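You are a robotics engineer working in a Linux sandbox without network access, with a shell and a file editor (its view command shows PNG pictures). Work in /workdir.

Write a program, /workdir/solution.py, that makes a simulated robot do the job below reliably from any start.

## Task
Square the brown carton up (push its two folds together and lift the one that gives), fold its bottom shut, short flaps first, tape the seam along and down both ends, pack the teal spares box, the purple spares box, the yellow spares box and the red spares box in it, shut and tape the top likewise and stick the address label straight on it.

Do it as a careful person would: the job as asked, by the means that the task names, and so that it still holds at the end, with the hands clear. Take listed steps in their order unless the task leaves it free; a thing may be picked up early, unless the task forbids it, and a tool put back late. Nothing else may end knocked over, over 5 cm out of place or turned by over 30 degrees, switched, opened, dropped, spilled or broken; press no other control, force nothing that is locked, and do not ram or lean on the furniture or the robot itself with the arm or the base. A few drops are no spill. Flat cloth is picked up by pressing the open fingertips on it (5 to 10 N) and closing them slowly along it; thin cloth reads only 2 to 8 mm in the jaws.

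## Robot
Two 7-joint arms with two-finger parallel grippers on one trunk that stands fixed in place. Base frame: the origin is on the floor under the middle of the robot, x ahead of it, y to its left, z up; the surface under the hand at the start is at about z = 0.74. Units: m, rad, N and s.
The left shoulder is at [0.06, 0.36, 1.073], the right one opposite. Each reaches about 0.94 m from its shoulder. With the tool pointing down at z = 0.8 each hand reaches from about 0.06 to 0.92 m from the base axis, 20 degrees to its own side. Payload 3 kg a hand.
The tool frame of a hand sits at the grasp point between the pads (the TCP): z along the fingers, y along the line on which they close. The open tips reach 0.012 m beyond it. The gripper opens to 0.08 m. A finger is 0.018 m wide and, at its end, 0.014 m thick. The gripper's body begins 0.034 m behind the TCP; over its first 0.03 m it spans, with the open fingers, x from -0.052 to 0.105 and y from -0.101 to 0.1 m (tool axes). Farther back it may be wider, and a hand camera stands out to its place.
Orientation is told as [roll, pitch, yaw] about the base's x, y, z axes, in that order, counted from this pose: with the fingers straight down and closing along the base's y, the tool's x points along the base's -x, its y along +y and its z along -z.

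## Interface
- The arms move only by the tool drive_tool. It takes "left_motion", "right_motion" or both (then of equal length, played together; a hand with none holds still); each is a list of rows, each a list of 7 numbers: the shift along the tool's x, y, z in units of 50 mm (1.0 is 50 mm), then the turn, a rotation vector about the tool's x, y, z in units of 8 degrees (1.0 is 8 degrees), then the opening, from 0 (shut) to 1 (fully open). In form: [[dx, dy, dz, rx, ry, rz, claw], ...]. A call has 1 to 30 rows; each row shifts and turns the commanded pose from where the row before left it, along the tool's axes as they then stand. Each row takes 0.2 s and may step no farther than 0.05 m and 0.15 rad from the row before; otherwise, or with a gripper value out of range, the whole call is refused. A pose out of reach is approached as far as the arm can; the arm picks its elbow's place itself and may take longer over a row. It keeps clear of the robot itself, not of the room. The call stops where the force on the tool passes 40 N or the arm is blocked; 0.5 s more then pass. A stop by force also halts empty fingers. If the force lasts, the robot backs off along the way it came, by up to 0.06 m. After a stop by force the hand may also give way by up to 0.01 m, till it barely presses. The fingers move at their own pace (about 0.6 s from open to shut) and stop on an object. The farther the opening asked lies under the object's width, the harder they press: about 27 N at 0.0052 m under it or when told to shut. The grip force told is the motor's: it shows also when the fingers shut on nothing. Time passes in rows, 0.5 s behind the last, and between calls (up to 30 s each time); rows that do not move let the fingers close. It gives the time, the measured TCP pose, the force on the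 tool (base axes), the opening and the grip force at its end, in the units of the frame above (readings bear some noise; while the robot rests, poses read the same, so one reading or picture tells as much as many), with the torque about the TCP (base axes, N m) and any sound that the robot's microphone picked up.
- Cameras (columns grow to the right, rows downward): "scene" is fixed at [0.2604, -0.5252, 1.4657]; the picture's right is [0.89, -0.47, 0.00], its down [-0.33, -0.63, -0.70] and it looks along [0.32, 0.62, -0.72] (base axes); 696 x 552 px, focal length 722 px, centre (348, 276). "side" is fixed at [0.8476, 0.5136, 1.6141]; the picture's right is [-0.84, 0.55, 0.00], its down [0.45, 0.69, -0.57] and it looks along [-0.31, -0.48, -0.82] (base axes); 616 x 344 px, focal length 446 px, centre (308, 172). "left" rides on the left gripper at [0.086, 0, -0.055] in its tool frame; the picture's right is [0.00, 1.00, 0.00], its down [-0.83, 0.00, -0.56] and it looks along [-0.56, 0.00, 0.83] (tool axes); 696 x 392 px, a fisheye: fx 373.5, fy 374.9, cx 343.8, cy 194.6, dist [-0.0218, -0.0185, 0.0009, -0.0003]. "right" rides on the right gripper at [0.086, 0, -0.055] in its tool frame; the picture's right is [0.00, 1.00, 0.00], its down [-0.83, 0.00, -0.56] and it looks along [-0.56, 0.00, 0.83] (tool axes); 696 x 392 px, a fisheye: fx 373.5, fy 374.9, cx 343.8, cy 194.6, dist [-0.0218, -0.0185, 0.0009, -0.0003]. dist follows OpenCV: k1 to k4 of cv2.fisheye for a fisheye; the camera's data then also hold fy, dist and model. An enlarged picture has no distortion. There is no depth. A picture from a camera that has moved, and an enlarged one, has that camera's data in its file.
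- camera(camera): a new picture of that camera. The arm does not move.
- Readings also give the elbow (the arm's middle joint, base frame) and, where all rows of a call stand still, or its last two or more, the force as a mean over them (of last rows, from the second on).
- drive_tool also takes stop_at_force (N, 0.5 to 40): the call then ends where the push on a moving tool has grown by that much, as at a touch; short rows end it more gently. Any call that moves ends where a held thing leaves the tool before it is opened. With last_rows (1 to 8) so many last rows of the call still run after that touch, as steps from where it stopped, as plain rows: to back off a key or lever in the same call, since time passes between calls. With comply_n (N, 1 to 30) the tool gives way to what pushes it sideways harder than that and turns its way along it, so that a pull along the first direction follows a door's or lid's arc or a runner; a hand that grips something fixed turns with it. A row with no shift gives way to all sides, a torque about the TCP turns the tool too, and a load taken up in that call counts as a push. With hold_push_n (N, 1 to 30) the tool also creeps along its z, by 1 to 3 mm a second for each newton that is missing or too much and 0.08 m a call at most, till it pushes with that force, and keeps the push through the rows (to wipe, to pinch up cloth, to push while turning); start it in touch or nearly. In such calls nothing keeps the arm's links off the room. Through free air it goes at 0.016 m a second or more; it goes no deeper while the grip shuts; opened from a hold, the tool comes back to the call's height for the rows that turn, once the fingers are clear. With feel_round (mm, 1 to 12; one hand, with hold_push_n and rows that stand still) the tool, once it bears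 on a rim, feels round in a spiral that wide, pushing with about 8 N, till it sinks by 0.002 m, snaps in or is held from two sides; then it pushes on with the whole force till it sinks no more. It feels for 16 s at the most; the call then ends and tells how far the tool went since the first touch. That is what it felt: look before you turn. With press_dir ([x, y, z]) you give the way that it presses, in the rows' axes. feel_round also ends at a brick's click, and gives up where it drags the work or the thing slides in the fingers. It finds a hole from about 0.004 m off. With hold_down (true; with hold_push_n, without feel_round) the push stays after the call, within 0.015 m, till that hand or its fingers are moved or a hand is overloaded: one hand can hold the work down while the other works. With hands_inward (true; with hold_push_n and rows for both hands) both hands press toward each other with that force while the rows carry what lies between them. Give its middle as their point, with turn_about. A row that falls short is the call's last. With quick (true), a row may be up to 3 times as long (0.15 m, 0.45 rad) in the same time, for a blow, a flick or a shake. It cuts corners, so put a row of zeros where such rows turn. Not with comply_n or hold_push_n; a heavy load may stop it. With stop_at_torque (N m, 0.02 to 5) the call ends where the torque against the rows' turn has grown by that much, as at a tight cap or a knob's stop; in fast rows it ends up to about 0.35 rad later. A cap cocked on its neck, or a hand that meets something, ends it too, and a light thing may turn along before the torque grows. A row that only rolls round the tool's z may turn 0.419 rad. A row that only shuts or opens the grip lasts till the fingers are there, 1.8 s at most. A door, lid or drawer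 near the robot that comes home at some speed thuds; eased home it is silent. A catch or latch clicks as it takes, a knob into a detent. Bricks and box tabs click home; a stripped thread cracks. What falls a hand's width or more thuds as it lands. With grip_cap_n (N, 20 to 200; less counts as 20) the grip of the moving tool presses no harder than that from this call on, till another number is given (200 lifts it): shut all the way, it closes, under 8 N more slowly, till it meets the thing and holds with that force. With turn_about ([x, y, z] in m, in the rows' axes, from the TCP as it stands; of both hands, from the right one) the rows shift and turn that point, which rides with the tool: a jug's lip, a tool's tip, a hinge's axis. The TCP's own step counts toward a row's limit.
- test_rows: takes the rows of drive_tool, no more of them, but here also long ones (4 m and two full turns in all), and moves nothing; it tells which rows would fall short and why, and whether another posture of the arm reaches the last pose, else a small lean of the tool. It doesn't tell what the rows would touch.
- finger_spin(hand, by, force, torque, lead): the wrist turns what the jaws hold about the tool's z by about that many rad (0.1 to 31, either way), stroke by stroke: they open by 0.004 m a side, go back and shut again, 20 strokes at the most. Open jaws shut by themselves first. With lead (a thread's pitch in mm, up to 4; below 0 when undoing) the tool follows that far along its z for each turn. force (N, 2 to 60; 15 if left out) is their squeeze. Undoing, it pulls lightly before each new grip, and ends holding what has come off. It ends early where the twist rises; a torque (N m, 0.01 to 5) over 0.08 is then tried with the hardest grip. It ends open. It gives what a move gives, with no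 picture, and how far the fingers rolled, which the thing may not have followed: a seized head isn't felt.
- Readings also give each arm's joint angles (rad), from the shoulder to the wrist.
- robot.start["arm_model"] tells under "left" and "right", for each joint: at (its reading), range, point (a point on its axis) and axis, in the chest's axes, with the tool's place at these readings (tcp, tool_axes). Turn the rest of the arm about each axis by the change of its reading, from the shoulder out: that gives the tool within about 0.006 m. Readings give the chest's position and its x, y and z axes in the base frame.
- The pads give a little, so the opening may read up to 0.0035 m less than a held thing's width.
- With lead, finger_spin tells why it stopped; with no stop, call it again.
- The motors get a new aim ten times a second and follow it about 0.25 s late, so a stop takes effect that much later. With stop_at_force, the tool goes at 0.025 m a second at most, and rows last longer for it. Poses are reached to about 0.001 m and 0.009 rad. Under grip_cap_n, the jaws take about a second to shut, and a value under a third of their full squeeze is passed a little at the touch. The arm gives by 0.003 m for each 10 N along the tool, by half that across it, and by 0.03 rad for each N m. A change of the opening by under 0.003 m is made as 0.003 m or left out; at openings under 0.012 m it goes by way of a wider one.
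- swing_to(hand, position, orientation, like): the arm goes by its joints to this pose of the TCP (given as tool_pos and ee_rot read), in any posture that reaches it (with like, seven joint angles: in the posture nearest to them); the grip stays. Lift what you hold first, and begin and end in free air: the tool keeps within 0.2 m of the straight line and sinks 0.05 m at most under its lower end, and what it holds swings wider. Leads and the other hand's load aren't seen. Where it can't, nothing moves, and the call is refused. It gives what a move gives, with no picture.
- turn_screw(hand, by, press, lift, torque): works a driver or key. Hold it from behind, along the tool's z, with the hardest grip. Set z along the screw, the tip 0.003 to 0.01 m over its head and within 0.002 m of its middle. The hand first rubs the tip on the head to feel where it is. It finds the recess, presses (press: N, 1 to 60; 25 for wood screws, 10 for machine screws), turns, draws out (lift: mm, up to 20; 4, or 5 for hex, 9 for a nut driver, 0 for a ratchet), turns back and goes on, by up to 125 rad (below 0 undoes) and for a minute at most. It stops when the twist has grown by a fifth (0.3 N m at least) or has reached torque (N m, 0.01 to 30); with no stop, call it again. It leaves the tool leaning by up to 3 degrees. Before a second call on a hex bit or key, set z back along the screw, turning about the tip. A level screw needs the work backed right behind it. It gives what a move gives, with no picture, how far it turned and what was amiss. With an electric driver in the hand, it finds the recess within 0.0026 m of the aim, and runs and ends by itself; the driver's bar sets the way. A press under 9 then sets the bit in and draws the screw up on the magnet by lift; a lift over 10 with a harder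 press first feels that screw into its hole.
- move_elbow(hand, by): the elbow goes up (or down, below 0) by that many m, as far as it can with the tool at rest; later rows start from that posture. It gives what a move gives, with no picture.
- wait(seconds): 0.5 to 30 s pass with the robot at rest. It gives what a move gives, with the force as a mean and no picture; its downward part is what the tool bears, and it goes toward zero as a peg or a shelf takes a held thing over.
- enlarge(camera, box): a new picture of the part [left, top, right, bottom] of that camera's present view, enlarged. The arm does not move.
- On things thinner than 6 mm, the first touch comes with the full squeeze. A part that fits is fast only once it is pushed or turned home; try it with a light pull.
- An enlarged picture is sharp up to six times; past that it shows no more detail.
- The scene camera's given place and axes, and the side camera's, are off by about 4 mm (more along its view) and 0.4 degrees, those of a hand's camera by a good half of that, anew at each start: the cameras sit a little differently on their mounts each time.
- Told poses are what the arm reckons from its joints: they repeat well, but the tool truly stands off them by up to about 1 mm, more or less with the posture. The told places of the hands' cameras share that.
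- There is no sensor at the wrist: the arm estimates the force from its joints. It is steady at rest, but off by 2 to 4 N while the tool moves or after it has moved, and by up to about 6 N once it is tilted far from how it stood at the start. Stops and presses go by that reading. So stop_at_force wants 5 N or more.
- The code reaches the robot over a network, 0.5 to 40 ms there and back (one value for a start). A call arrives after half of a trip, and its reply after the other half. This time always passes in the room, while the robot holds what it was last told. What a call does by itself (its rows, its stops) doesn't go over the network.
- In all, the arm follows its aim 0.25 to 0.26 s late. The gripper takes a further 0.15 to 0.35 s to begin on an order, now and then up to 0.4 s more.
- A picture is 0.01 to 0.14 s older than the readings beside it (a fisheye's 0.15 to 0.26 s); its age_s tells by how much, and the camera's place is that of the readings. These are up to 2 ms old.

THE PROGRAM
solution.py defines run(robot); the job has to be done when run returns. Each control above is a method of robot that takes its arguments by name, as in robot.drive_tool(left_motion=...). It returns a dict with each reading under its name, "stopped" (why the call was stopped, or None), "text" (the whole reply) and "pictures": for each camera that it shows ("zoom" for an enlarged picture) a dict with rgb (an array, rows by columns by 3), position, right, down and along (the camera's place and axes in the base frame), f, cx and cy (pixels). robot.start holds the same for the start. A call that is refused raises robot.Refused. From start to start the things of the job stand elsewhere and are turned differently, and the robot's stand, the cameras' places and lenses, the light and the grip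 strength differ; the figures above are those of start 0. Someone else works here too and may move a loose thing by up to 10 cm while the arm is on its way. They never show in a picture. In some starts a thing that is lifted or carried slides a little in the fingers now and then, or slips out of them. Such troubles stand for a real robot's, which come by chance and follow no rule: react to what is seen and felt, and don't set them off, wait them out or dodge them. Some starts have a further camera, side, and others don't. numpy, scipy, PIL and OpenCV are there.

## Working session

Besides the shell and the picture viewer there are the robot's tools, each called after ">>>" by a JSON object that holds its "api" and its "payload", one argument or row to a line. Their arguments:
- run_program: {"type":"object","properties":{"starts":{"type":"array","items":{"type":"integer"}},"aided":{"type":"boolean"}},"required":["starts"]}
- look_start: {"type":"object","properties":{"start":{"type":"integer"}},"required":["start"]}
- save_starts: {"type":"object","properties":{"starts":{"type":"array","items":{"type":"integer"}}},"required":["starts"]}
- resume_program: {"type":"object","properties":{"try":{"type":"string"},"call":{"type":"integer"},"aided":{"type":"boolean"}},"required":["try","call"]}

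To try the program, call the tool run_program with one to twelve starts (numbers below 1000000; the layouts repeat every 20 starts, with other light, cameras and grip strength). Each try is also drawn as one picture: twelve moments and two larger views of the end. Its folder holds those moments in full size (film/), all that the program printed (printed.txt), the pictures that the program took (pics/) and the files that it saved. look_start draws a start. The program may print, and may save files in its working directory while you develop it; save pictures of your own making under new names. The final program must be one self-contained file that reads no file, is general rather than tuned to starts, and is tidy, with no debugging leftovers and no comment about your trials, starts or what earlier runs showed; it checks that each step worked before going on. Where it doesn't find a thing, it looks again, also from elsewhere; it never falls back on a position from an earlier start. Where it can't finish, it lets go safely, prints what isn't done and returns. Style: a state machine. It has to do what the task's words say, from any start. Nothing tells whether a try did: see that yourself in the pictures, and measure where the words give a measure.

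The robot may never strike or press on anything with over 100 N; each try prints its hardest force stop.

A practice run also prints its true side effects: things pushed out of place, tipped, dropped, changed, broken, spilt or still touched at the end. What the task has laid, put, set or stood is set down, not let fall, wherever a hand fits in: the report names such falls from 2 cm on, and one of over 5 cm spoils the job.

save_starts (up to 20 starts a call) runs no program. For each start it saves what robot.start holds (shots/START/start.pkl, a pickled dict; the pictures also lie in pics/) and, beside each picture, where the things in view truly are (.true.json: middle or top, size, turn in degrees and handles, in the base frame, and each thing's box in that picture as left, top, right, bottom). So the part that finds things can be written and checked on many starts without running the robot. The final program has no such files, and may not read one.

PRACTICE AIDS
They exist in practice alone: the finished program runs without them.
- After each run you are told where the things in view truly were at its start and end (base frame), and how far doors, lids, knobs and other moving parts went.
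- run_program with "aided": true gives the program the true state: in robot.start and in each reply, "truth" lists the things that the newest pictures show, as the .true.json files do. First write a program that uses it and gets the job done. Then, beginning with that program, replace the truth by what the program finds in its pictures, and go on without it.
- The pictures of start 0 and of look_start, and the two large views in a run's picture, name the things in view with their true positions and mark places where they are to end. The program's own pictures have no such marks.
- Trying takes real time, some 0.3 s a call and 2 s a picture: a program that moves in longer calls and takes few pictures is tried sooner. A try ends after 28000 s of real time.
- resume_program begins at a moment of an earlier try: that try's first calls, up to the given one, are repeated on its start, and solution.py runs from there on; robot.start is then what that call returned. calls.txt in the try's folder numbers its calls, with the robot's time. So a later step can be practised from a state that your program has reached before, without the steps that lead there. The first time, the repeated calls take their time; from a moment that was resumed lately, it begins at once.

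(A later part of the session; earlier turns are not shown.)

```bash
cd /workdir && cat src/p1_base.py src/p2_vision.py
```

```text
"""Square up, tape, pack and label a folding carton with two arms.

The job is a state machine (class Job). Things are found with the hand cameras,
by fitting the outlines of simple solids to the pictures, and each state checks
its result by sight, force or sound before it names the next one.
"""
from collections import Counter, namedtuple
from itertools import product

import cv2
import numpy as np
from scipy.spatial.transform import Rotation

# ------------------------------------------------------------------ geometry

HANDS = ('left', 'right')
SIDE = {'left': 1, 'right': -1}
TABLE = 0.74
UP = np.array([0.0, 0.0, 1.0])
DOWN = np.diag([-1.0, 1.0, -1.0])       # tool axes with the fingers straight down
TIP = 0.012                             # from the TCP to the fingertips
OPENING = 0.08
TRAVEL_HEIGHT = 1.07                    # of the TCP: above all that stands on the table

Goal = namedtuple('Goal', 'p R grip', defaults=(None, None, None))


def vec(*values):
    return np.array(values, float)


def sin(degrees):
    return np.sin(np.radians(degrees))


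def cos(degrees):
    return np.cos(np.radians(degrees))


def rx(a):
    return np.array([[1, 0, 0], [0, cos(a), -sin(a)], [0, sin(a), cos(a)]])


def ry(a):
    return np.array([[cos(a), 0, sin(a)], [0, 1, 0], [-sin(a), 0, cos(a)]])


def rz(a):
    return np.array([[cos(a), -sin(a), 0], [sin(a), cos(a), 0], [0, 0, 1]])


def wrap(angle, period=360):
    return (angle + period / 2) % period - period / 2


def twist(hand, R):
    """How far a tool is turned about the vertical, within the range of its wrist."""
    *_, z, w = Rotation.from_matrix(R @ DOWN).as_quat()
    middle = 5 if hand == 'left' else 85
    return middle + wrap(np.degrees(2 * np.arctan2(z, w)) - middle)


def at_height(p, z):
    return vec(p[0], p[1], z)


class Frame:
    """An upright frame: frame(x, y, z) is that point in base coordinates."""

    def __init__(self, x, y, yaw, z=TABLE):
        self.origin = vec(x, y, z)
        self.yaw = yaw
        self.R = rz(yaw)

    def __call__(self, x=0.0, y=0.0, z=0.0):
        return self.origin + self.R @ vec(x, y, z)

    def moved(self, x=0.0, y=0.0, z=0.0):
        x, y, z = self(x, y, z)
        return Frame(x, y, self.yaw, z)

    def to_base(self, points):
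        return points @ self.R.T + self.origin

    def to_local(self, points):
        return (points - self.origin) @ self.R


class Trouble(Exception):
    """A step did not go as planned."""


# ---------------------------------------------------------------------- arms

class Arms:
    """Turns goals in the base frame into the rows of drive_tool."""

    USUAL_JOINTS = vec(0.1, 0.1, -0.2, 2.0, 0.0, 1.1, 0.0)

    def __init__(self, robot):
        self.robot = robot
        self.reading = robot.start
        self.aim = {hand: self.pose(hand) for hand in HANDS}
        self.grip = {hand: min(1.0, self.width(hand) / OPENING) for hand in HANDS}
        self.heard = ''

    def pose(self, hand):
        turn = Rotation.from_euler('xyz', self.reading[hand + '_ee_rot']).as_matrix()
        return np.array(self.reading[hand + '_tool_pos']), turn @ DOWN

    def force(self, hand):
        return np.array(self.reading[hand + '_force'])

    def torque(self, hand):
        return np.array(self.reading[hand + '_wrist_torque'])

    def width(self, hand):
        return self.reading[hand + '_grip_width']

    def joints(self, hand):
        return np.array(self.reading[hand + '_joint angles'])

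    def note(self, reply):
        self.reading = reply
        self.heard += ''.join(line for line in reply['text'].split('\n')
                              if line.startswith('heard'))

    def rows_to(self, goals, step, turn):
        """Rows through the goals; the hands pass their k-th goals together."""
        rows = {hand: [] for hand in goals}
        for k in range(max(map(len, goals.values()))):
            legs, count = {}, 1
            for hand, path in goals.items():
                goal = path[min(k, len(path) - 1)]
                p, R = self.aim[hand]
                q = p if goal.p is None else goal.p
                Q = R if goal.R is None else goal.R
                if goal.grip is not None:
                    self.grip[hand] = float(goal.grip)
                spin = Rotation.from_matrix(R.T @ Q).as_rotvec(degrees=True)
                legs[hand] = R, q - p, spin
                count = max(count, np.linalg.norm(q - p) / step, np.linalg.norm(spin) / turn)
                self.aim[hand] = q, Q
            count = int(np.ceil(count - 1e-6))
            for hand, (R, shift, spin) in legs.items():
                part = Rotation.from_rotvec(spin / count, degrees=True).as_matrix()
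                for _ in range(count):
                    row = np.r_[R.T @ shift / 0.05, spin / 8] / count
                    rows[hand].append(row.tolist() + [self.grip[hand]])
                    R = R @ part
        return rows

    def move(self, left=None, right=None, step=0.04, turn=7.0, hold=0, touch=None):
        """Go through the goals. With touch (N), stop there and return True."""
        goals = {hand: path if isinstance(path, list) else [path]
                 for hand, path in zip(HANDS, (left, right)) if path is not None}
        rows = self.rows_to(goals, step, turn)
        for hand in rows:
            rows[hand] += [[0.0] * 6 + [self.grip[hand]]] * hold
        options = {} if touch is None else {'stop_at_force': touch}
        for first in range(0, max(map(len, rows.values())), 30):
            motion = {hand + '_motion': rows[hand][first:first + 30] for hand in rows}
            self.note(self.robot.drive_tool(**motion, **options))
            stopped = self.reading['stopped']
            if stopped or 'out of reach' in self.reading['text']:
                self.settle(*rows)
                if touch and stopped and 'limit' not in stopped:
                    return True
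                raise Trouble(stopped or 'a pose was out of reach')
        return False

    def go(self, hand, path, **options):
        return self.move(**{hand: path}, **options)

    def both(self, pairs, **options):
        """Move along a list of (left goal, right goal)."""
        return self.move([a for a, _ in pairs], [b for _, b in pairs], **options)

    def shifted(self, hand, shift):
        return Goal(self.aim[hand][0] + shift)

    def settle(self, *hands):
        """Count the next moves from where the hands really are."""
        for hand in hands:
            self.aim[hand] = self.pose(hand)

    def wait(self, seconds):
        self.note(self.robot.wait(seconds=seconds))

    def travel(self, left=None, right=None, **options):
        """Go up, across and down to the goals, turning the wrist the way that it can."""
        paths = {}
        for hand, goal in zip(HANDS, (left, right)):
            if goal is not None:
                p, R = self.aim[hand]
                start, end = (at_height(q, max(q[2], TRAVEL_HEIGHT)) for q in (p, goal.p))
                midway = rz((twist(hand, R) + twist(hand, goal.R)) / 2) @ DOWN
                paths[hand] = [Goal(start), Goal((start + end) / 2, midway),
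                               goal._replace(p=end), goal]
        self.move(**paths, **options)

    def rest(self, *hands):
        """Take empty hands to their own sides, and their arms to the usual posture."""
        places = {hand: vec(0.54, SIDE[hand] * 0.3, TRAVEL_HEIGHT + 0.02) for hand in hands}
        self.travel(**{hand: Goal(places[hand], DOWN, 1.0) for hand in hands})
        for hand in hands:
            s = SIDE[hand]
            usual = self.USUAL_JOINTS * vec(s, 1, s, 1, s, 1, 1)
            if abs(self.joints(hand) - usual).max() > 0.8:
                self.note(self.robot.swing_to(hand=hand, position=places[hand].tolist(),
                                              orientation=[0.0] * 3, like=usual.tolist()))
        self.settle(*hands)


# -------------------------------------------------------------------- vision

CAMERA = vec(0.086, 0.0, -0.055)        # a hand's camera in its tool frame
CAMERA_TILT = 34.3

COLOURS = {                             # hue, its tolerance, least and most saturation
    'brown': (-58, 13, 0.20, 0.70),
    'orange': (-60, 12, 0.47, 9.0),
    'yellow': (-79, 9, 0.30, 9.0),
    'red': (-5, 20, 0.20, 9.0),
    'teal': (178, 25, 0.12, 9.0),
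    'purple': (64, 22, 0.18, 9.0),
}

CELL = 0.004                            # the grid on which things are searched
GRID = np.stack(np.meshgrid(np.arange(0.05, 1.15, CELL), np.arange(-0.85, 0.85, CELL),
                            indexing='ij'), -1)
BORDER = 56                             # cells round the grid that hold no thing's middle
PLACES = GRID[BORDER:-BORDER, BORDER:-BORDER]


def viewpoint(target, distance, yaw, tilt):
    """The goal from which the camera faces yaw and sees target, tilt off vertical."""
    R = rz(yaw) @ ry(CAMERA_TILT - 5 - tilt) @ DOWN
    sight = rz(yaw) @ vec(sin(tilt), 0, -cos(tilt))
    return Goal(target - distance * sight - R @ CAMERA, R, 1.0)


def sample(image, uv):
    maps = uv.reshape(len(uv), -1, 2).astype(np.float32)
    found = cv2.remap(image, maps, None, cv2.INTER_LINEAR, borderValue=0)
    return found.reshape(uv.shape[:-1] + image.shape[2:])


def level(outline, z):
    return np.c_[outline, np.full(len(outline), z)]


def prism(outline, low, high):
    """The faces of an upright prism, each with four corners."""
    below, above = level(outline, low), level(outline, high)
    sides = np.stack([below, np.roll(below, 1, 0), np.roll(above, 1, 0), above], 1)
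    top = [above[[k, k + 1, -k - 2, -k - 1]] for k in range(len(above) // 2 - 1)]
    return np.concatenate([sides, top])


def rectangle(x0, x1, y0, y1):
    return np.array([[x0, y0], [x1, y0], [x1, y1], [x0, y1]])


def circle(centre, radius, count=24):
    angles = np.linspace(0, 360, count, endpoint=False)
    return centre[:2] + radius * np.c_[cos(angles), sin(angles)]


class Eye:
    """A hand's camera: how it sits on its mount, and how it renders grey."""

    spread = vec(0.0025, 0.0025, 0.003, 0.25, 0.25, 0.25)

    def __init__(self):
        self.values = np.zeros(6)
        self.prior = np.zeros(6)
        self.grey = None


class View:
    """One picture of a hand's camera."""

    def __init__(self, picture, eye, pose, width):
        self.picture, self.eye = picture, eye
        self.rgb = picture['rgb'].astype(np.float32)
        self.axes = np.array([picture[k] for k in ('right', 'down', 'along')]).T
        self.open = np.zeros(self.rgb.shape[:2], np.float32)
        self.open[3:-3, 3:-3] = 1
        for s in (1, -1):
            finger = prism(rectangle(-0.012, 0.011, s * (width / 2 - 0.003),
                                     s * (width / 2 + 0.028)), -0.034, TIP + 0.002)
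            finger[..., 1] -= s * 0.01 * (abs(finger[..., 1]) > width / 2) * (finger[..., 2] > 0)
            self.open *= 1 - self.cover(finger @ pose[1].T + pose[0])
        shades = np.log(cv2.GaussianBlur(self.rgb, (0, 0), 0.8) + 6)
        if eye.grey is None:
            eye.grey = self.table_shade(shades)
        red, green, blue = np.moveaxis(shades - eye.grey, -1, 0)
        self.hue = np.degrees(np.arctan2(blue - green, red - green))
        self.saturation = np.hypot(blue - green, red - green)
        self.light = np.minimum(np.minimum(red, green), blue)
        self.masks = {}

    def table_shade(self, shades):
        uv = self.project(level(GRID[90:180:2, 90:340:2].reshape(-1, 2), TABLE))
        found = sample(shades, uv[sample(self.open, uv) > 0.99])
        tint = np.ptp(found, axis=1)
        return np.median(found[tint < np.percentile(tint, 25) + 0.08], axis=0)

    def project(self, points):
        pic, mount = self.picture, self.eye.values
        q = (points - pic['position']) @ self.axes - mount[:3]
        q = q - np.cross(np.radians(mount[3:]), q)
        radius = np.maximum(np.hypot(q[..., 0], q[..., 1]), 1e-9)
        angle = np.minimum(np.arctan2(radius, q[..., 2]), 1.4)
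        angle = angle * np.polyval([*pic['dist'][::-1], 1], angle ** 2)
        scale = (angle / radius)[..., None] * (pic['f'], pic['fy'])
        return q[..., :2] * scale + (pic['cx'], pic['cy'])

    def cover(self, faces):
        """Where in the picture these faces lie."""
        steps = np.linspace(0, 1, 6, endpoint=False)[:, None]
        rims = faces[:, :, None] + steps * (np.roll(faces, -1, 1) - faces)[:, :, None]
        covered = np.zeros(self.rgb.shape[:2], np.uint8)
        for rim in self.project(rims.reshape(len(faces), -1, 3)):
            cv2.fillPoly(covered, [np.round(rim * 16).astype(np.int32)], 1, shift=4)
        return covered.astype(np.float32)

    def mask(self, colour):
        """How much each pixel has this colour: 1 or more where it has."""
        if colour not in self.masks:
            if colour == 'white':
                mask = self.light / 0.3
            elif colour == 'dim':
                mask = 1 - self.light / 0.3
            elif colour == 'dark':
                mask = np.clip(-self.light / 0.35, 0, 1) * (self.saturation < 0.2)
            else:
                hue, tolerance, least, most = COLOURS[colour]
                mask = ((abs(wrap(self.hue - hue)) < tolerance)
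                        & (self.saturation > least) & (self.saturation < most))
            self.masks[colour] = mask.astype(np.float32)
        return self.masks[colour]


def around(point, radius):
    """The places within radius of a point."""
    return np.linalg.norm(PLACES - point[:2], axis=-1) < radius


def share(views, colour, points):
    """For each point, the share of the views showing it that show this colour there."""
    hits, seen = 0.0, 0.0
    for view in views:
        uv = view.project(points)
        shown = sample(view.open, uv)
        hits = hits + shown * np.clip(sample(view.mask(colour), uv), 0, 1)
        seen = seen + shown
    return np.where(seen > 0.5, hits / np.maximum(seen, 0.5), np.nan)


class Thing:
    """A solid on the table. Its values are x, y, yaw and those that shape it."""

    yaws = np.arange(-90, 90, 5)
    shape = ()                          # (usual value, spread) of the further values

    def __init__(self, x=0.0, y=0.0, yaw=0.0):
        self.values = vec(x, y, yaw, *[usual for usual, _ in self.shape])
        self.prior = self.values.copy()
        self.spread = vec(0.02, 0.02, 10, *[spread for _, spread in self.shape])
        self.support = 0.0              # the share of its outline that was found
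        self.base = TABLE               # the height of what it stands on

    @property
    def frame(self):
        return Frame(*self.values[:3], self.base)

    def parts(self):
        """[(colour, faces)] in its own frame."""
        raise NotImplementedError

    def marks(self):
        """[(colour, points)]: where it shows which colour, to search by."""
        raise NotImplementedError

    def search(self, views, allowed):
        """Move to the allowed place where the marks agree best with the views."""
        maps, marks = {}, []
        for colour, points in self.marks():
            for point in points:
                key = colour, round(point[2] / 0.005) * 0.005
                if key not in maps:
                    plane = np.dstack([GRID, np.full(GRID.shape[:2], self.base + key[1])])
                    maps[key] = np.nan_to_num(share(views, colour, plane), nan=0.4)
                marks.append((maps[key], point))
        rows, columns = PLACES.shape[:2]
        self.values[3:] = self.prior[3:]
        best = -1.0
        for yaw in self.yaws:
            total = np.zeros((rows, columns), np.float32)
            for found, point in marks:
                i, j = np.round(rz(yaw) @ point / CELL).astype(int)[:2] + BORDER
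                total += found[i:i + rows, j:j + columns]
            total = cv2.blur(total, (3, 3)) * allowed / len(marks)
            cell = np.unravel_index(total.argmax(), total.shape)
            if total[cell] > best:
                best = total[cell]
                self.values[:3] = self.prior[:3] = *PLACES[cell], yaw


class Outline:
    """Points of one part's outline, matched to the edges that a view shows."""

    def __init__(self, thing, part, view, reach):
        self.thing, self.part, self.view = thing, part, view
        colour, faces = thing.parts()[part]
        faces = thing.frame.to_base(faces)
        corners = faces.shape[1]
        ends = view.project(faces)
        counts = (np.linalg.norm(np.roll(ends, -1, 1) - ends, axis=-1) // 6 + 1).astype(int)
        self.first = np.repeat(np.arange(counts.size), counts.ravel())
        self.second = self.first // corners * corners + (self.first + 1) % corners
        self.along = np.concatenate([(np.arange(n) + 0.5) / n for n in counts.ravel()])[:, None]
        uv = self.pixels()
        run = self.pixels(0.01) - uv
        normal = run[:, ::-1] * (1, -1) / (np.linalg.norm(run, axis=1, keepdims=True) + 1e-9)
        covered = view.cover(faces)
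        ahead, behind = (sample(covered, uv + 2.5 * s * normal) for s in (1, -1))
        self.normal = normal * np.sign(behind - ahead)[:, None]
        lines = uv[:, None] + np.arange(-reach - 3, reach + 4)[:, None] * self.normal[:, None]
        shown = (abs(behind - ahead) > 0.9) & (sample(view.open, lines).min(axis=1) > 0.99)
        self.shown = int(shown.sum())
        profile = sample(view.mask(colour), lines)
        n = 2 * reach + 1
        fall = sum(profile[:, k:k + n] - profile[:, k + 4:k + 4 + n] for k in range(3)) / 3
        offsets = np.arange(-reach, reach + 1)
        nearness = np.minimum(fall, 1) + 0.1 * fall - 0.25 * abs(offsets) / (reach + 3)
        self.edge = uv + offsets[nearness.argmax(axis=1), None] * self.normal
        for _ in range(2):
            self.edge = self.edge + self.halfway(self.edge)[:, None] * self.normal
        keep = shown & (fall.max(axis=1) > 0.5)
        for name in ('first', 'second', 'along', 'normal', 'edge'):
            setattr(self, name, getattr(self, name)[keep])

    def halfway(self, uv):
        """How far out from uv the colour is halfway between inside and outside."""
        line = uv[:, None] + np.linspace(-2.5, 2.5, 11)[:, None] * self.normal[:, None]
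        shades = sample(self.view.rgb, line)
        shades = shades - shades[:, -1:]
        inside = shades[:, :1]
        amount = (shades * inside).sum(-1) / ((inside ** 2).sum(-1) + 1e-3)
        return 5.5 * np.clip(amount, 0, 1).mean(axis=1) - 2.75

    def pixels(self, further=0.0):
        corners = self.thing.frame.to_base(self.thing.parts()[self.part][1]).reshape(-1, 3)
        a, b = corners[self.first], corners[self.second]
        return self.view.project(a + (self.along + further) * (b - a))

    def errors(self):
        return ((self.pixels() - self.edge) * self.normal).sum(axis=1)


def fit(things, views, eyes=(), reaches=(12, 6, 3, 3)):
    """Fit the things' outlines to the views, and with eyes, the cameras' mounts too."""
    unknowns = [(owner, k) for owner in (*things, *eyes) for k in range(len(owner.values))]
    for reach in reaches:
        outlines = [Outline(thing, part, view, reach) for thing in things
                    for part in range(len(thing.parts())) for view in views]
        matched = [outline for outline in outlines if len(outline.edge)]
        for _ in range(2 if matched else 0):
            errors = [outline.errors() for outline in matched]
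            slopes = []
            for owner, k in unknowns:
                owner.values[k] += 0.01 * owner.spread[k]
                slopes.append(np.concatenate([
                    o.errors() - e if owner in (o.thing, o.view.eye) else 0 * e
                    for o, e in zip(matched, errors)]) / 0.01)
                owner.values[k] -= 0.01 * owner.spread[k]
            slopes, errors = np.array(slopes), np.concatenate(errors)
            weights = 0.3 / (1 + (errors / (0.35 * reach)) ** 2)
            pull = vec(*[(o.prior[k] - o.values[k]) / o.spread[k] for o, k in unknowns])
            steps = np.linalg.solve((slopes * weights) @ slopes.T + np.eye(len(unknowns)),
                                    pull - slopes @ (weights * errors))
            for (owner, k), step in zip(unknowns, steps):
                owner.values[k] += step * owner.spread[k]
    for thing in things:
        own = [outline for outline in outlines if outline.thing is thing]
        hits = sum((abs(o.errors()) < 2).sum() for o in own if len(o.edge))
        thing.support = hits / max(sum(o.shown for o in own), 20)
```

```bash
cd /workdir && cat src/p3_things.py src/p4_poses.py
```

```text
# -------------------------------------------------------------------- things

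HALF_LENGTH, HALF_WIDTH = 0.112, 0.082  # to the middle of the carton's boards
HALF_HEIGHT = 0.051                     # to the hinges of the long flaps
SHORT_DROP = 0.004                      # the short flaps are hinged this much lower
FLAP = 0.08
SKIN = 0.00175                          # half the thickness of the board
BOX_SIZES = {'teal': (0.075, 0.05, 0.04), 'purple': (0.07, 0.046, 0.042),
             'red': (0.065, 0.04, 0.025), 'yellow': (0.048, 0.048, 0.032)}
LABEL_LENGTH, LABEL_WIDTH = 0.114, 0.076
FEEDER_HEIGHT = 0.075
HANDLE = vec(-0.045, -0.017, 0.029)     # these four in the frame of the lying gun
ROLL = vec(0.037, 0.008, 0.029)
ROLLER = vec(0.141, -0.050, 0.029)
BLADE = vec(0.130, -0.0245, 0.029)
ROLLER_RADIUS = 0.0125


def rim(x, y, z, count=3):
    """Points along the sides of a level rectangle with half sizes x and y."""
    corners = rectangle(-x, x, -y, y)
    steps = np.arange(count)[:, None, None] / count
    return level((corners + steps * (np.roll(corners, 1, 0) - corners)).reshape(-1, 2), z)


class FlatCarton(Thing):
    """The carton as it comes; its folds lie at y = +-0.19."""

    yaws = np.arange(-60, 61, 3)
    blocks = [(-0.132, 0.132, -0.192, 0.192, 0.013)]

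    def parts(self):
        panels = [(0.0505, -0.192, 0.192, 0.008), (0.1313, -0.187, 0.027, 0.0135),
                  (0.13, 0.033, 0.187, 0.007), (0.1313, -0.027, 0.187, 0.005)]
        return [('brown', np.array([level(rectangle(-x, x, y0, y1), z)
                                    for x, y0, y1, z in panels]))]

    def marks(self):
        return [('brown', rim(0.122, 0.182, 0.01, 8))]


class Carton(Thing):
    """The squared carton, standing or lying with its working end towards the robot.

    Its further values are its skew and how far the four flaps of that end
    (two short, two long) are folded in. The other end is shut or stands open.
    """

    yaws = np.arange(-90, 90, 3)

    def __init__(self, frame, lying, shut, short=0.0, long=0.0, loose=10.0):
        self.lying, self.shut = lying, shut
        self.shape = [(0.0, 4.0)] + [(angle, loose) for angle in (short, short, long, long)]
        super().__init__(*frame.origin[:2], frame.yaw)
        self.below = HALF_HEIGHT + (SKIN if shut else FLAP)
        self.middle = HALF_LENGTH + SKIN if lying else self.below
        above = HALF_HEIGHT + SKIN + FLAP * cos(min(short, long))
        x, y = HALF_LENGTH + SKIN, HALF_WIDTH + SKIN - FLAP * sin(min(long, 0))
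        self.blocks = [(-above, self.below, -y, y, 2 * x) if lying
                       else (-x, x, -y, y, self.below + above)]

    @property
    def skew(self):
        return self.values[3]

    @property
    def flaps(self):
        return self.values[4:]

    @property
    def top(self):
        """The frame in the middle of the upper end, at the long flaps' hinges."""
        return self.frame.moved(z=self.middle + HALF_HEIGHT)

    def placed(self, points):
        if self.lying:
            points = points @ ry(-90).T
            points[..., 1] += (points[..., 2] + self.middle) * np.tan(np.radians(self.skew))
        else:
            points = points + points[..., 1:2] * vec(np.tan(np.radians(self.skew)), 0, 0)
        return points + self.middle * UP

    def parts(self):
        faces = []
        for k, out in enumerate((vec(1, 0, 0), vec(-1, 0, 0), vec(0, 1, 0), vec(0, -1, 0))):
            away, half = (HALF_LENGTH, HALF_WIDTH) if k < 2 else (HALF_WIDTH, HALF_LENGTH)
            hinge, along = HALF_HEIGHT - SHORT_DROP * (k < 2), np.cross(UP, out)
            outer, wide, narrow = out * (away + SKIN), along * (half + SKIN), along * (half - 0.004)
            strips = [(outer - hinge * UP, 2 * hinge * UP, wide),
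                      (outer + hinge * UP,
                       FLAP * (UP * cos(self.flaps[k]) - out * sin(self.flaps[k])), narrow)]
            if not self.shut:
                strips.append((outer - hinge * UP, -FLAP * UP, narrow))
            faces += [[a - w, a + w, a + run + w, a + run - w] for a, run, w in strips]
        return [('brown', self.placed(np.array(faces)))]

    def marks(self):
        x, y = HALF_LENGTH - 0.004, HALF_WIDTH - 0.004
        heights = [0.006 - self.below, 0.0, HALF_HEIGHT - 0.006]
        if abs(self.flaps).max() < 20:
            heights.append(HALF_HEIGHT + FLAP - 0.015)
        return [('brown', self.placed(np.concatenate([rim(x, y, z, 2) for z in heights])))]


class Box(Thing):
    """A spares box; its size is along x, y and z."""

    yaws = np.arange(-90, 90, 10)

    def __init__(self, colour, size):
        super().__init__()
        self.colour, self.size = colour, vec(*size)
        x, y, z = size
        self.blocks = [(-x / 2, x / 2, -y / 2, y / 2, z)]

    def parts(self):
        *sides, height = self.blocks[0]
        return [(self.colour, prism(rectangle(*sides), 0, height))]

    def marks(self):
        x, y, z = self.size
        return [(self.colour, rim(x / 2 - 0.005, y / 2 - 0.003, z - 0.004))]


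class Label(Thing):
    """The label on its feeder; x points from its free end into the feeder."""

    yaws = np.arange(-180, 180, 6)
    blocks = [(-0.04, 0.086, -0.06, 0.06, FEEDER_HEIGHT),
              (-0.057, 0.0, -0.038, 0.038, FEEDER_HEIGHT)]

    def parts(self):
        x, y = LABEL_LENGTH / 2, LABEL_WIDTH / 2
        return [('white', level(rectangle(-x, x, -y, y), FEEDER_HEIGHT)[None])]

    def marks(self):
        around = [(x, y) for x in (-0.01, 0.02, 0.05, 0.075) for y in (-0.048, 0.048)]
        around += [(0.072, y) for y in (-0.025, 0, 0.025)]
        return [('white', rim(0.051, 0.033, FEEDER_HEIGHT)),
                ('dark', level(np.array(around), FEEDER_HEIGHT))]


class Gun(Thing):
    """The tape gun on its side; x points from its handle to its roller."""

    yaws = np.arange(-180, 180, 5)
    blocks = [(-0.153, -0.02, -0.028, -0.006, 0.046), (-0.017, 0.091, -0.022, 0.038, 0.058),
              (0.007, 0.067, -0.046, 0.062, 0.058), (0.09, 0.154, -0.063, 0.0, 0.058)]

    def parts(self):
        y = HANDLE[1]
        return [('orange', prism(circle(ROLL, 0.0542), 0.005, 0.0535)),
                ('red', level(circle(ROLL, 0.0382), 0.0535)[None]),
                ('red', prism(rectangle(-0.1522, -0.0225, y - 0.009, y + 0.009), 0.0135, 0.0457))]

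    def marks(self):
        handle = np.c_[np.linspace(-0.145, -0.035, 8), np.full(8, HANDLE[1])]
        return [('orange', level(circle(ROLL, 0.046, 10), 0.055)),
                ('red', level(circle(ROLL, 0.028, 6), 0.055)), ('red', level(handle, 0.04))]


class Leaflet(Thing):
    """The leaflet that leans back behind the work; its foot lies along y."""

    yaws = np.arange(-30, 31, 3)
    blocks = [(0.51 * (z - 0.033), 0.25, -0.21, 0.21, z) for z in np.linspace(0.033, 0.265, 8)]

    @staticmethod
    def on_sheet(points):
        return np.c_[points[:, 0] * sin(27), points[:, 1], points[:, 0] * cos(27)]

    def parts(self):
        return [('white', self.on_sheet(rectangle(0, 0.297, -0.21, 0.21))[None])]

    def marks(self):
        along = np.linspace(-0.2, 0.2, 11)
        sides = np.array([(0.035, -1), (0.035, 1), (0.07, -1), (0.07, 1)])
        return [('white', self.on_sheet(np.r_[np.c_[0 * along + 0.008, along], sides * (1, 0.203)])),
                ('dim', self.on_sheet(np.r_[np.c_[0 * along - 0.012, along], sides * (1, 0.222)]))]


# ------------------------------------------------------------ room for a hand

def lattice(x, y, z):
    return np.stack(np.meshgrid(x, y, z), -1).reshape(-1, 3)


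HAND_BODY = np.concatenate([
    lattice((-0.022, 0, 0.022), np.linspace(-0.101, 0.101, 11), (-0.034, -0.07, -0.105)),
    lattice((-0.052, -0.035, 0.035), (-0.03, 0, 0.03), (-0.036, -0.07, -0.105)),
    lattice((0.06, 0.085, 0.11), (-0.015, 0.015), (-0.043, -0.081)),
    *[level(circle(vec(0, 0), 0.048, 10), z) for z in (-0.13, -0.16, -0.19, -0.22, -0.25)]])


def hand_points(goals):
    """Points on a hand's surface at each of these goals."""
    clouds = []
    for p, R, grip in goals:
        fingers = [(x, s * (grip * OPENING / 2 + y), z) for x in (-0.009, 0.009) for s in (1, -1)
                   for y, z in ((0, TIP), (0.014, TIP), (0.018, -0.008), (0.026, -0.025))]
        clouds.append(np.concatenate([HAND_BODY, fingers]) @ R.T + p)
    return np.concatenate(clouds)


def body_points(thing):
    """Points that fill a thing's lower part."""
    return thing.frame.to_base(np.concatenate([
        lattice(np.linspace(x0, x1, int((x1 - x0) / 0.02) + 2),
                np.linspace(y0, y1, int((y1 - y0) / 0.02) + 2), [0.005, min(height, 0.08)])
        for x0, x1, y0, y1, height in thing.blocks]))


def clearance(points, things):
    """The least distance from the points to the things; below 0 inside one."""
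    least = 1.0
    for thing in things:
        local = thing.frame.to_local(points)
        for x0, x1, y0, y1, height in thing.blocks:
            outside = np.maximum(vec(x0, y0, -1) - local, local - vec(x1, y1, height))
            distance = np.linalg.norm(np.maximum(outside, 0), axis=1)
            least = min(least, (distance + np.minimum(outside.max(axis=1), 0)).min())
    return least


def swept(pairs):
    return hand_points([goal for pair in pairs for goal in pair])


# --------------------------------------------------------- poses of the hands

FINGER_EDGE = vec(0.009, 0.0, TIP)      # the fingertips' edge on the camera's side


def pair(goal_of, *args):
    """The goals of both hands; goal_of takes +1 for the left one, -1 for the right."""
    return goal_of(1, *args), goal_of(-1, *args)


def leaning(s, lean, twist):
    """Tool axes leaning out to side s; twist 90 has the camera inside, -90 outside."""
    return rx(-s * lean) @ rz(s * twist) @ DOWN


def on_fold(s, flat, angle, roll, corner, sink):
    """Fingertips on a fold, with the walls opened to angle and the long one raised by roll."""
    own, other = (roll, angle - roll) if s > 0 else (angle - roll, roll)
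    length, under = (0.22, 0.002) if s > 0 else (0.16, 0.007 + sink)
    squeeze = np.interp(angle, [2, 8, 20, 40, 70], [0.013, 0.011, 0.004, 0.002, 0.001])
    R = flat.R @ leaning(s, np.clip(other - 28, 0, 52), 90)
    y = corner + s * (length * cos(own) + 2 * SKIN * sin(max(own, other)) - squeeze)
    z = 2 * SKIN * max(cos(own), cos(other)) + length * sin(own)
    return Goal(flat(0, y, z) - R @ (FINGER_EDGE - under * UP), R, 0.6)


OVERBEND = 131                          # the creases give only when bent well past square
LYING_CORNER = 0.09


def squaring_approach(flat):
    def beside(s, gap, height):
        goal = on_fold(s, flat, 2, 0, -0.03, 0)
        return goal._replace(p=goal.p + flat.R @ vec(0, s * (0.013 + gap), height))
    return [pair(beside, *place) for place in ((0.008, 0.12), (0.008, 0.03), (0.004, 0.0))]


def squaring_arc(flat, angles):
    return [pair(on_fold, flat, angle, np.interp(angle, [16, 60, 180], [0, 30, 90]),
                 np.interp(angle, [40, 70, 130], [-0.03, -0.005, LYING_CORNER]),
                 np.interp(angle, [60, OVERBEND], [0, 0.003])) for angle in angles]


def squaring_lay_down(flat):
    pairs = []
    for u in np.linspace(0, 1, 26)[1:]:
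        angle = np.interp(u, [0, 0.4, 1], [OVERBEND, 108, 93])
        short = np.interp(u, [0, 0.4, 1], [OVERBEND / 2, 45, 12])
        pairs.append(pair(on_fold, flat, angle, angle - short, LYING_CORNER, 0.003))
    return pairs


def squaring_release(flat):
    left, right = squaring_lay_down(flat)[-1]
    return [(left._replace(p=flat(0, y, z) - left.R @ FINGER_EDGE),
             right._replace(p=right.p + flat.R @ vec(0, -away, up)))
            for y, z, away, up in ((0.082, 0.2225, 0.04, 0.0), (0.1, 0.226, 0.04, 0.01),
                                   (0.11, 0.25, 0.04, 0.08))]


def squaring_sweep(flat):
    pairs = (squaring_approach(flat) + squaring_arc(flat, np.linspace(2, OVERBEND, 14))
             + squaring_lay_down(flat)[::4] + squaring_release(flat))
    return swept(pairs)


def over_side(s, carton):
    """Halfway between fingers down and a hold on the carton's side."""
    return Goal(carton.frame(0, s * 0.17, carton.middle + 0.2),
                carton.frame.R @ leaning(s, 30, 60), 1.0)


class Turn:
    """A quarter turn of the carton between both hands, near side up."""

    def __init__(self, grip, swing, slope=12.0, late=0.0):
        self.grip = grip                # the fingertips' x and z from the walls' middle
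        self.swing, self.slope = swing, slope
        self.late = late                # the share of the turn that keeps the first yaw

    def hold(self, s, middle, yaw, turned, gap, swing=None):
        axes = rz(yaw) @ ry(turned)
        R = axes @ ry(self.swing if swing is None else swing) @ leaning(s, 90 - self.slope, 90)
        tips = middle + axes @ vec(self.grip[0], s * (HALF_WIDTH + SKIN + gap), self.grip[1])
        return Goal(tips - R @ FINGER_EDGE, R, 1.0)

    def at(self, carton, turned, gap, above=0.0, swing=None):
        middle = carton.frame(z=carton.middle + above)
        return pair(self.hold, middle, carton.frame.yaw, turned, gap, swing)

    def carry(self, start, end, gap):
        pairs = []
        for u in np.linspace(0, 1, 19):
            middle = start.frame() + u * (end.frame() - start.frame())
            middle[2] += 0.012 + end.middle * sin(90 * u) + start.middle * cos(90 * u)
            yaw = np.interp(u, [self.late, 1], [start.frame.yaw, end.frame.yaw])
            pairs.append(pair(self.hold, middle, yaw, 90 * u, gap))
        return pairs

    def sweep(self, start, end):
        """Points of all the room that the hands and the carton need."""
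        pairs = [self.at(start, 0, 0.025), *self.carry(start, end, 0)[::3], self.at(end, 90, 0.025)]
        return np.concatenate([swept(pairs), body_points(start), body_points(end)])


STAND_UP = Turn((-0.005, 0.025), -50)
LAY_DOWN = Turn((-0.045, 0.0), -35)
SET_UPRIGHT = Turn((-0.035, 0.045), -90, slope=15, late=0.6)


def on_flap(hinge, out, angle, radius, R, face, gap, grip):
    """Fingertips on a flap folded in by angle; face +1 is its outer face, -1 its inner."""
    along = UP * cos(angle) - out * sin(angle)
    normal = face * (out * cos(angle) + UP * sin(angle))
    stand = 0.009 * abs(normal @ R[:, 0]) + (0.014 + grip * OPENING / 2) * abs(normal @ R[:, 1])
    return Goal(hinge + radius * along + (SKIN + stand + gap) * normal - TIP * R[:, 2], R, grip)


def on_short_flap(s, top, angle, gap=0.0, above=0.0):
    R = top.R @ (ry(4) @ rz(-123) if s > 0 else ry(-10) @ rz(57)) @ DOWN
    radius = np.interp(angle, [0, 90, 130, 160], [0.06, 0.05, 0.04, 0.036])
    return on_flap(top(s * HALF_LENGTH, 0, above - SHORT_DROP), top.R @ vec(s, 0, 0),
                   angle, radius, R, 1, gap, 0.0)


def on_long_flap(s, top, angle, gap=0.0, above=0.0):
    R = top.R @ leaning(s, np.interp(angle, [0, 90], [35, 28]), -90)
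    radius = np.interp(angle, [-20, 0, 90], [0.065, 0.058, 0.05])
    return on_flap(top(0, s * HALF_WIDTH, above), top.R @ vec(0, s, 0),
                   angle, radius, R, 1, gap, 1.0)


def in_long_flap(s, top, angle, gap=0.0, above=0.0):
    return on_flap(top(0, s * HALF_WIDTH, above), top.R @ vec(0, s, 0),
                   angle, 0.06, top.R @ leaning(s, 15, -90), -1, gap, 1.0)


def box_grasps(box, packing):
    """Goals that hold a box; for packing, across its width and off its middle."""
    for quarter in range(4):
        yaw = wrap(box.frame.yaw + 90 * quarter)
        length, width = box.size[quarter % 2], box.size[1 - quarter % 2]
        if abs(yaw - 5) > 150 or width > (length if packing else 0.071):
            continue
        spare = length / 2 - 0.01
        choices = ([(PACKING_TILT, min(spare, 0.054 - length / 2))] if packing
                   else product((0, -20, 20, 40), (0, 0.7 * spare, -0.7 * spare)))
        for tilt, back in choices:
            place = box.frame(z=box.size[2] - 0.002) - back * rz(yaw)[:, 0]
            yield Goal(place, rz(yaw) @ ry(tilt) @ DOWN, min(1.0, (width + 0.018) / OPENING))


PACKING_TILT = 6


def backed(goal, distance):
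    return goal._replace(p=goal.p - distance * goal.R[:, 2])


def carried(goal, before, after):
    """The goal that holds a thing at its new place as goal held it at the old."""
    turn = after.frame.R @ before.frame.R.T
    return Goal(after.frame() + turn @ (goal.p - before.frame()), turn @ goal.R, goal.grip)


def best_grasp(box, packing, obstacles):
    """The grasp that keeps best clear of the obstacles, or None."""
    best, best_score = None, -np.inf
    for goal in box_grasps(box, packing):
        points = hand_points([backed(goal, distance) for distance in (0, 0.03, 0.07)])
        lifted = body_points(box) + UP * 0.005 - 0.045 * goal.R[:, 2]
        room = min(clearance(points, obstacles), clearance(lifted, obstacles) + 0.004,
                   points[:, 2].min() - TABLE)
        score = (min(room, 0.015) - 0.004 * np.hypot(*goal.R[:2, 2])
                 - 0.1 * np.linalg.norm((goal.p - box.frame())[:2])
                 - 0.00002 * abs(twist('left', goal.R)) - 0.1 * max(points[:, 1].max() - 0.48, 0))
        if room > 0.004 and score > best_score:
            best, best_score = goal, score
    return best


def on_handle(gun, above=0.0, grip=0.7):
    return Goal(gun.frame(*HANDLE) + above * UP, gun.frame.R @ DOWN, grip)


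def gun_at(top, x, z, slant, y=0.0, point=ROLLER):
    """The goal that puts a point of the held gun over the seam; slant 0 has it hanging."""
    ahead, up = top.R @ vec(sin(slant), 0, -cos(slant)), top.R @ vec(cos(slant), 0, sin(slant))
    arm = point - HANDLE
    return Goal(top(x, y, z) - arm[0] * ahead - arm[1] * up,
                np.stack([-ahead, up, -np.cross(ahead, up)], 1), 0.0)


def gun_points(goal):
    """Points of the hand and of the gun in it."""
    outline = np.concatenate([level(circle(ROLL, 0.055), z) for z in (0, 0.058)])
    return np.concatenate([hand_points([goal]), (outline - HANDLE) @ (goal.R @ DOWN).T + goal.p])


def pinching(yaw, steep):
    """Tool axes that point along yaw, steep below level, and close over and under."""
    return rz(yaw) @ ry(steep - 90) @ rz(-90) @ DOWN


def label_pinch(label):
    """The way onto the label's free end: the lower finger slips under it and lifts it."""
    R = pinching(label.frame.yaw, 60)
    end, ahead = label.frame(-LABEL_LENGTH / 2, 0, FEEDER_HEIGHT), label.frame.R[:, 0]
    under = end + 0.004 * ahead - 0.011 * UP + 0.022 * (ahead * sin(60) + UP * cos(60))
    under = under - TIP * R[:, 2]
    places = (under - 0.006 * ahead - 0.05 * R[:, 2], under - 0.006 * ahead, under,
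              end + 0.042 * ahead - 0.034 * R[:, 2] + 0.003 * UP)
    return [Goal(place, R, 0.55) for place in places]
```

```bash
cd /workdir && sed -n 1,300p src/p5_job.py
```

```text
# ------------------------------------------------------------------- the job

FOUND = 0.6                             # the share of an outline that has to be seen
ROOM = 0.006                            # the least gap between a hand and a thing
USUAL_PLACE = Frame(0.535, -0.09, 27)   # where both arms reach all round the carton
TAPE_LEG = 0.046                        # how far the tape goes down each end
LABEL_OFFSET = 0.039                    # the label's middle lies this far beside the seam
STEPS = ('square the carton up', 'fold its bottom shut', 'tape its bottom', 'pack the boxes',
         'fold its top shut', 'tape its top', 'stick the label on')


class Job:
    """The state machine: each state is a method that returns the next one."""

    def __init__(self, robot):
        self.robot = robot
        self.arms = Arms(robot)
        self.eyes = {hand: Eye() for hand in HANDS}
        self.carton, self.label = FlatCarton(), Label()
        self.leaflet, self.gun = Leaflet(), Gun()
        self.boxes = [Box(colour, size) for colour, size in BOX_SIZES.items()]
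        self.place = USUAL_PLACE
        self.gun_home = None
        self.piles = {-1: TABLE + 2 * SKIN, 1: TABLE + 2 * SKIN}
        self.held = None                # the goal at which a held thing may be put down
        self.done = 0                   # how many of the STEPS
        self.troubles = Counter()

    def run(self):
        state = self.survey
        while state:
            try:
                state = state()
            except (Trouble, self.robot.Refused) as trouble:
                print(f'{state.__name__}: {trouble}')
                self.troubles[state.__name__] += 1
                if not self.let_go() or self.troubles[state.__name__] > 3:
                    break
        if self.done < len(STEPS):
            print('Not done:', ', '.join(STEPS[self.done:]))

    def let_go(self):
        """Put down what is held and take both hands away; False if that fails."""
        arms = self.arms
        for _ in range(3):
            try:
                arms.settle(*HANDS)
                arms.move(*(backed(Goal(*arms.aim[hand]), 0.025) for hand in HANDS), step=0.01)
                if self.held:
                    self.put_down(*self.held)
                arms.rest(*HANDS)
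                return True
            except (Trouble, self.robot.Refused) as trouble:
                print(f'letting go: {trouble}')
        return False

    # ---- looking

    def shoot(self, *hands):
        return [View(self.robot.camera(camera=hand)['pictures'][hand], self.eyes[hand],
                     self.arms.pose(hand), self.arms.width(hand)) for hand in hands]

    def look(self, **goals):
        self.arms.travel(**goals, hold=1)
        return self.shoot(*goals)

    def overview(self, yaw=0):
        return self.look(left=viewpoint(vec(0.55, 0.28, TABLE), 0.53, yaw, 6),
                         right=viewpoint(vec(0.55, -0.24, TABLE), 0.53, yaw, 6))

    def find(self, thing, views):
        """Search for a thing near where it was, then everywhere; True if it is found."""
        before = thing.values.copy()
        for allowed in (around(before, 0.13), around(before, 3)):
            if isinstance(thing, Box):
                allowed &= ~around(self.gun.frame(*ROLL), 0.07) & ~around(self.gun.frame(-0.09), 0.08)
            if allowed.any():
                thing.search(views, allowed)
                fit([thing], views)
                if thing.support > FOUND:
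                    return True
        thing.values[:] = before
        return False

    def still_there(self, thing, views):
        """Refine a thing's place from close by; True if it has not been moved."""
        before = thing.values.copy()
        fit([thing], views, reaches=(10, 5, 3))
        shift = thing.values - before
        return thing.support > FOUND and np.hypot(*shift[:2]) < 0.008 and abs(shift[2]) < 6

    def locate(self, *things):
        """Find things on the table, looking from other sides for those that are missed."""
        for yaw in (0, 70, -70):
            views = self.overview(yaw)
            things = [thing for thing in things if not self.find(thing, views)]
            if not things:
                return
        raise Trouble('not found: ' + ', '.join(type(thing).__name__ for thing in things))

    def look_at_carton(self, *guesses):
        """See which of the guesses the carton is; return its index and the views."""
        for swing in (35, -25):
            frame = guesses[0].frame
            target = frame(z=getattr(guesses[0], 'middle', 0.0))
            views = self.look(**{hand: viewpoint(target, 0.45, frame.yaw - s * 90 - swing, 32)
                                 for hand, s in SIDE.items()})
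            found = [guess.support if self.find(guess, views) else 0 for guess in guesses]
            if max(found) > FOUND:
                self.carton = guesses[int(np.argmax(found))]
                return int(np.argmax(found)), views
        raise Trouble('the carton is not as it should be')

    # ---- picking and placing

    def pick_up(self, hand, goal, width):
        """From above the goal, take hold of a thing of that width and lift it."""
        arms = self.arms
        arms.settle(hand)
        arms.go(hand, backed(goal, 0.07))
        if arms.go(hand, goal, step=0.01, hold=1, touch=12):
            raise Trouble('the fingers met something on the way down')
        arms.go(hand, goal._replace(grip=0.0), hold=4)
        self.held = hand, goal
        self.check_hold(hand, width)
        arms.go(hand, backed(goal._replace(grip=0.0), 0.06), step=0.015, hold=1)
        self.check_hold(hand, width)

    def check_hold(self, hand, width):
        if self.arms.width(hand) < 0.005:
            self.held = None
        if not width - 0.005 < self.arms.width(hand) < width + 0.003:
            raise Trouble(f'the {hand} hand does not hold the thing as it should')

    def put_down(self, hand, goal):
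        arms = self.arms
        holding = goal._replace(grip=0.0)
        arms.travel(**{hand: backed(holding, 0.07)})
        arms.go(hand, backed(holding, 0.025))
        arms.go(hand, holding, step=0.005, hold=2, touch=10)
        arms.go(hand, Goal(grip=goal.grip), hold=3)
        self.held = None
        arms.go(hand, backed(goal, 0.08), step=0.02)

    def take_box(self, box, packing, obstacles):
        """Take a box with the left hand, after a last look at it; return the grasp."""
        for last in (False, True):
            grasp = best_grasp(box, packing, obstacles)
            if grasp is None:
                raise Trouble(f'no room for the hand at the {box.colour} box')
            if last:
                break
            if not self.still_there(box, self.look(left=backed(grasp, 0.13)._replace(grip=1.0))):
                raise Trouble(f'the {box.colour} box has moved')
        if np.trace(grasp.R.T @ self.arms.aim['left'][1]) < 2.9:
            self.arms.travel(left=backed(grasp, 0.13))
        across = abs(box.frame.R.T @ grasp.R[:, 1])
        self.pick_up('left', grasp, box.size[across.argmax()])
        return grasp

    def take_gun(self):
        view = viewpoint(self.gun.frame(-0.02), 0.3, self.gun.frame.yaw + 90, 8)
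        views = self.look(right=view)
        if not self.find(self.gun, views):
            self.locate(self.gun)
            raise Trouble('the tape gun has moved')
        views = views + self.look(right=on_handle(self.gun, 0.2, 1.0))
        if not self.still_there(self.gun, views):
            raise Trouble('the tape gun has moved')
        self.pick_up('right', on_handle(self.gun), 0.023)

    # ---- making room

    def fixed(self):
        return [self.label, self.leaflet]

    def others(self, box):
        return [*self.fixed(), self.gun, *(other for other in self.boxes if other is not box)]

    def stages(self, place):
        """The carton at a working place: on its open top, on its side and upright."""
        return (Carton(place, lying=False, shut=False),
                Carton(Frame(*place.origin[:2], 8), lying=True, shut=True),
                Carton(place, lying=False, shut=True, long=-15))

    def work_sweep(self, place):
        """Points of the room that the work at a place needs once the carton stands."""
        inverted, lying, upright = self.stages(place)
        taping = gun_at(upright.top, HALF_LENGTH + 0.03, -TAPE_LEG, -8)
        return np.concatenate([LAY_DOWN.sweep(inverted, lying), SET_UPRIGHT.sweep(lying, upright),
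                               gun_points(taping)])

    def choose_place(self):
        """The working place nearest to the usual one that keeps clear of the fixed things."""
        def merit(shift):
            place = Frame(*(USUAL_PLACE.origin[:2] + shift), USUAL_PLACE.yaw)
            room = min(clearance(self.work_sweep(place), self.fixed()),
                       clearance(hand_points(label_pinch(self.label)), self.stages(place)[2:]))
            return min(room, 0.015) - 0.05 * np.hypot(*shift), *place.origin[:2]
        _, x, y = max(map(merit, product((0, -0.025, -0.05), np.arange(-0.08, 0.03, 0.02))))
        return Frame(x, y, USUAL_PLACE.yaw)

    def opening_sweep(self, flat):
        """Points of the room that squaring the carton and standing it up need."""
        standing = STAND_UP.sweep(Carton(flat, lying=True, shut=False), self.stages(self.place)[0])
        return np.concatenate([squaring_sweep(flat), standing,
                               body_points(FlatCarton(*flat.origin[:2], flat.yaw))])

    def make_room(self, points):
        """Move the gun or one box out of the way; False if all is clear already."""
        upright = self.stages(self.place)[2]
        if clearance(points, [self.gun]) < ROOM / 2:
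            self.park_gun(points)
            return True
        awkward = [box for box in self.boxes if clearance(points, [box]) < ROOM / 2
                   or best_grasp(box, True, [upright, *self.others(box)]) is None]
        if not awkward:
            return False
        nearness = {box: np.linalg.norm(box.frame() - awkward[0].frame()) for box in self.boxes}
        for box in awkward + sorted(self.boxes, key=nearness.get):
            if self.shift_box(box, points, upright):
                return True
        raise Trouble('there is no room for the boxes')

    def park_gun(self, points):
        for distance in np.arange(0.02, 0.15, 0.01):
            parked = Gun(*self.gun.values)
            parked.values[1] -= distance
            if clearance(points, [parked]) > 2 * ROOM:
                break
        self.take_gun()
        self.put_down('right', on_handle(parked))
        self.gun = parked

    def shift_box(self, box, points, upright):
        """Set a box down where it is out of the way and easy to pack, if that can be."""
        obstacles = [self.carton, *self.others(box)]
        grasp = best_grasp(box, False, obstacles)
        if grasp is None:
            return False
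        spots = sorted(product(np.arange(0.45, 0.73, 0.03), np.arange(0.17, 0.42, 0.03), (0, 90)),
                       key=lambda spot: np.hypot(*(spot[:2] - box.values[:2])) + spot[2] / 3000)
        others = [other for other in self.boxes if other is not box]
        easy = [other for other in others if best_grasp(other, True, [upright, *self.others(other)])]
        for x, y, yaw in spots:
            moved = Box(box.colour, box.size)
            moved.values[:] = x, y, yaw + box.frame.yaw - twist('left', grasp.R)
            if (clearance(body_points(moved), obstacles) > 0.025
                    and clearance(points, [moved]) > 2 * ROOM
                    and clearance(hand_points([carried(grasp, box, moved)]), obstacles) > ROOM
                    and best_grasp(moved, True, [upright, *self.others(box)])
                    and all(best_grasp(other, True, [upright, moved, *self.others(other)])
                            for other in easy)):
                grasp = self.take_box(box, False, obstacles)
                self.put_down('left', carried(grasp, box, moved))
                box.values[:] = moved.values
                return True
        return False

    def slide_flat(self, target):
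        """Drag the flat carton to the target under the fingertips."""
        def pressing(s, frame, height):
            return Goal(frame(0, s * 0.09 - 0.03, height + TIP), frame.R @ leaning(s, 0, 0), 0.6)
        arms, flat = self.arms, self.carton.frame
        arms.travel(right=pressing(-1, flat, 0.04))
        arms.go('right', pressing(-1, flat, 0.003), step=0.005, hold=1)
        arms.go('right', pressing(-1, target, 0.003), step=0.005, hold=1)
        arms.go('right', pressing(-1, target, 0.05), step=0.02)

    # ---- states

    def survey(self):
        """Find all things, and learn from several views how the cameras sit."""
        things = [self.carton, self.label, self.leaflet, self.gun, *self.boxes]
        views = self.overview()
        for thing in things:
            self.find(thing, views)
        for yaw in (-75, 85):
            views += self.look(left=viewpoint(vec(0.58, 0.22, TABLE), 0.38, yaw, 10),
                               right=viewpoint(vec(0.58, -0.3, TABLE), 0.38, yaw, 10))
        missed = [thing for thing in things if not self.find(thing, views)]
        seen = [thing for thing in things if thing not in missed + [self.leaflet]]
        fit(seen, views, self.eyes.values(), (10, 6, 4, 3))
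        fit([self.leaflet], views)
        if missed:
            self.locate(*missed)
        self.gun_home = Gun(*self.gun.values)
        self.place = self.choose_place()
        return self.clear

    def clear(self):
        """Make room round the flat carton and at the working place."""
        self.locate(self.carton, self.gun, *self.boxes)
        flat = self.carton.frame
        for distance in np.arange(0, 0.11, 0.01):
            target = flat.moved(y=-distance)
            if clearance(self.opening_sweep(target), [self.label]) > ROOM * (2 if distance else 1):
                break
        if self.make_room(np.concatenate([self.opening_sweep(target), self.work_sweep(self.place)])):
            return self.clear
```

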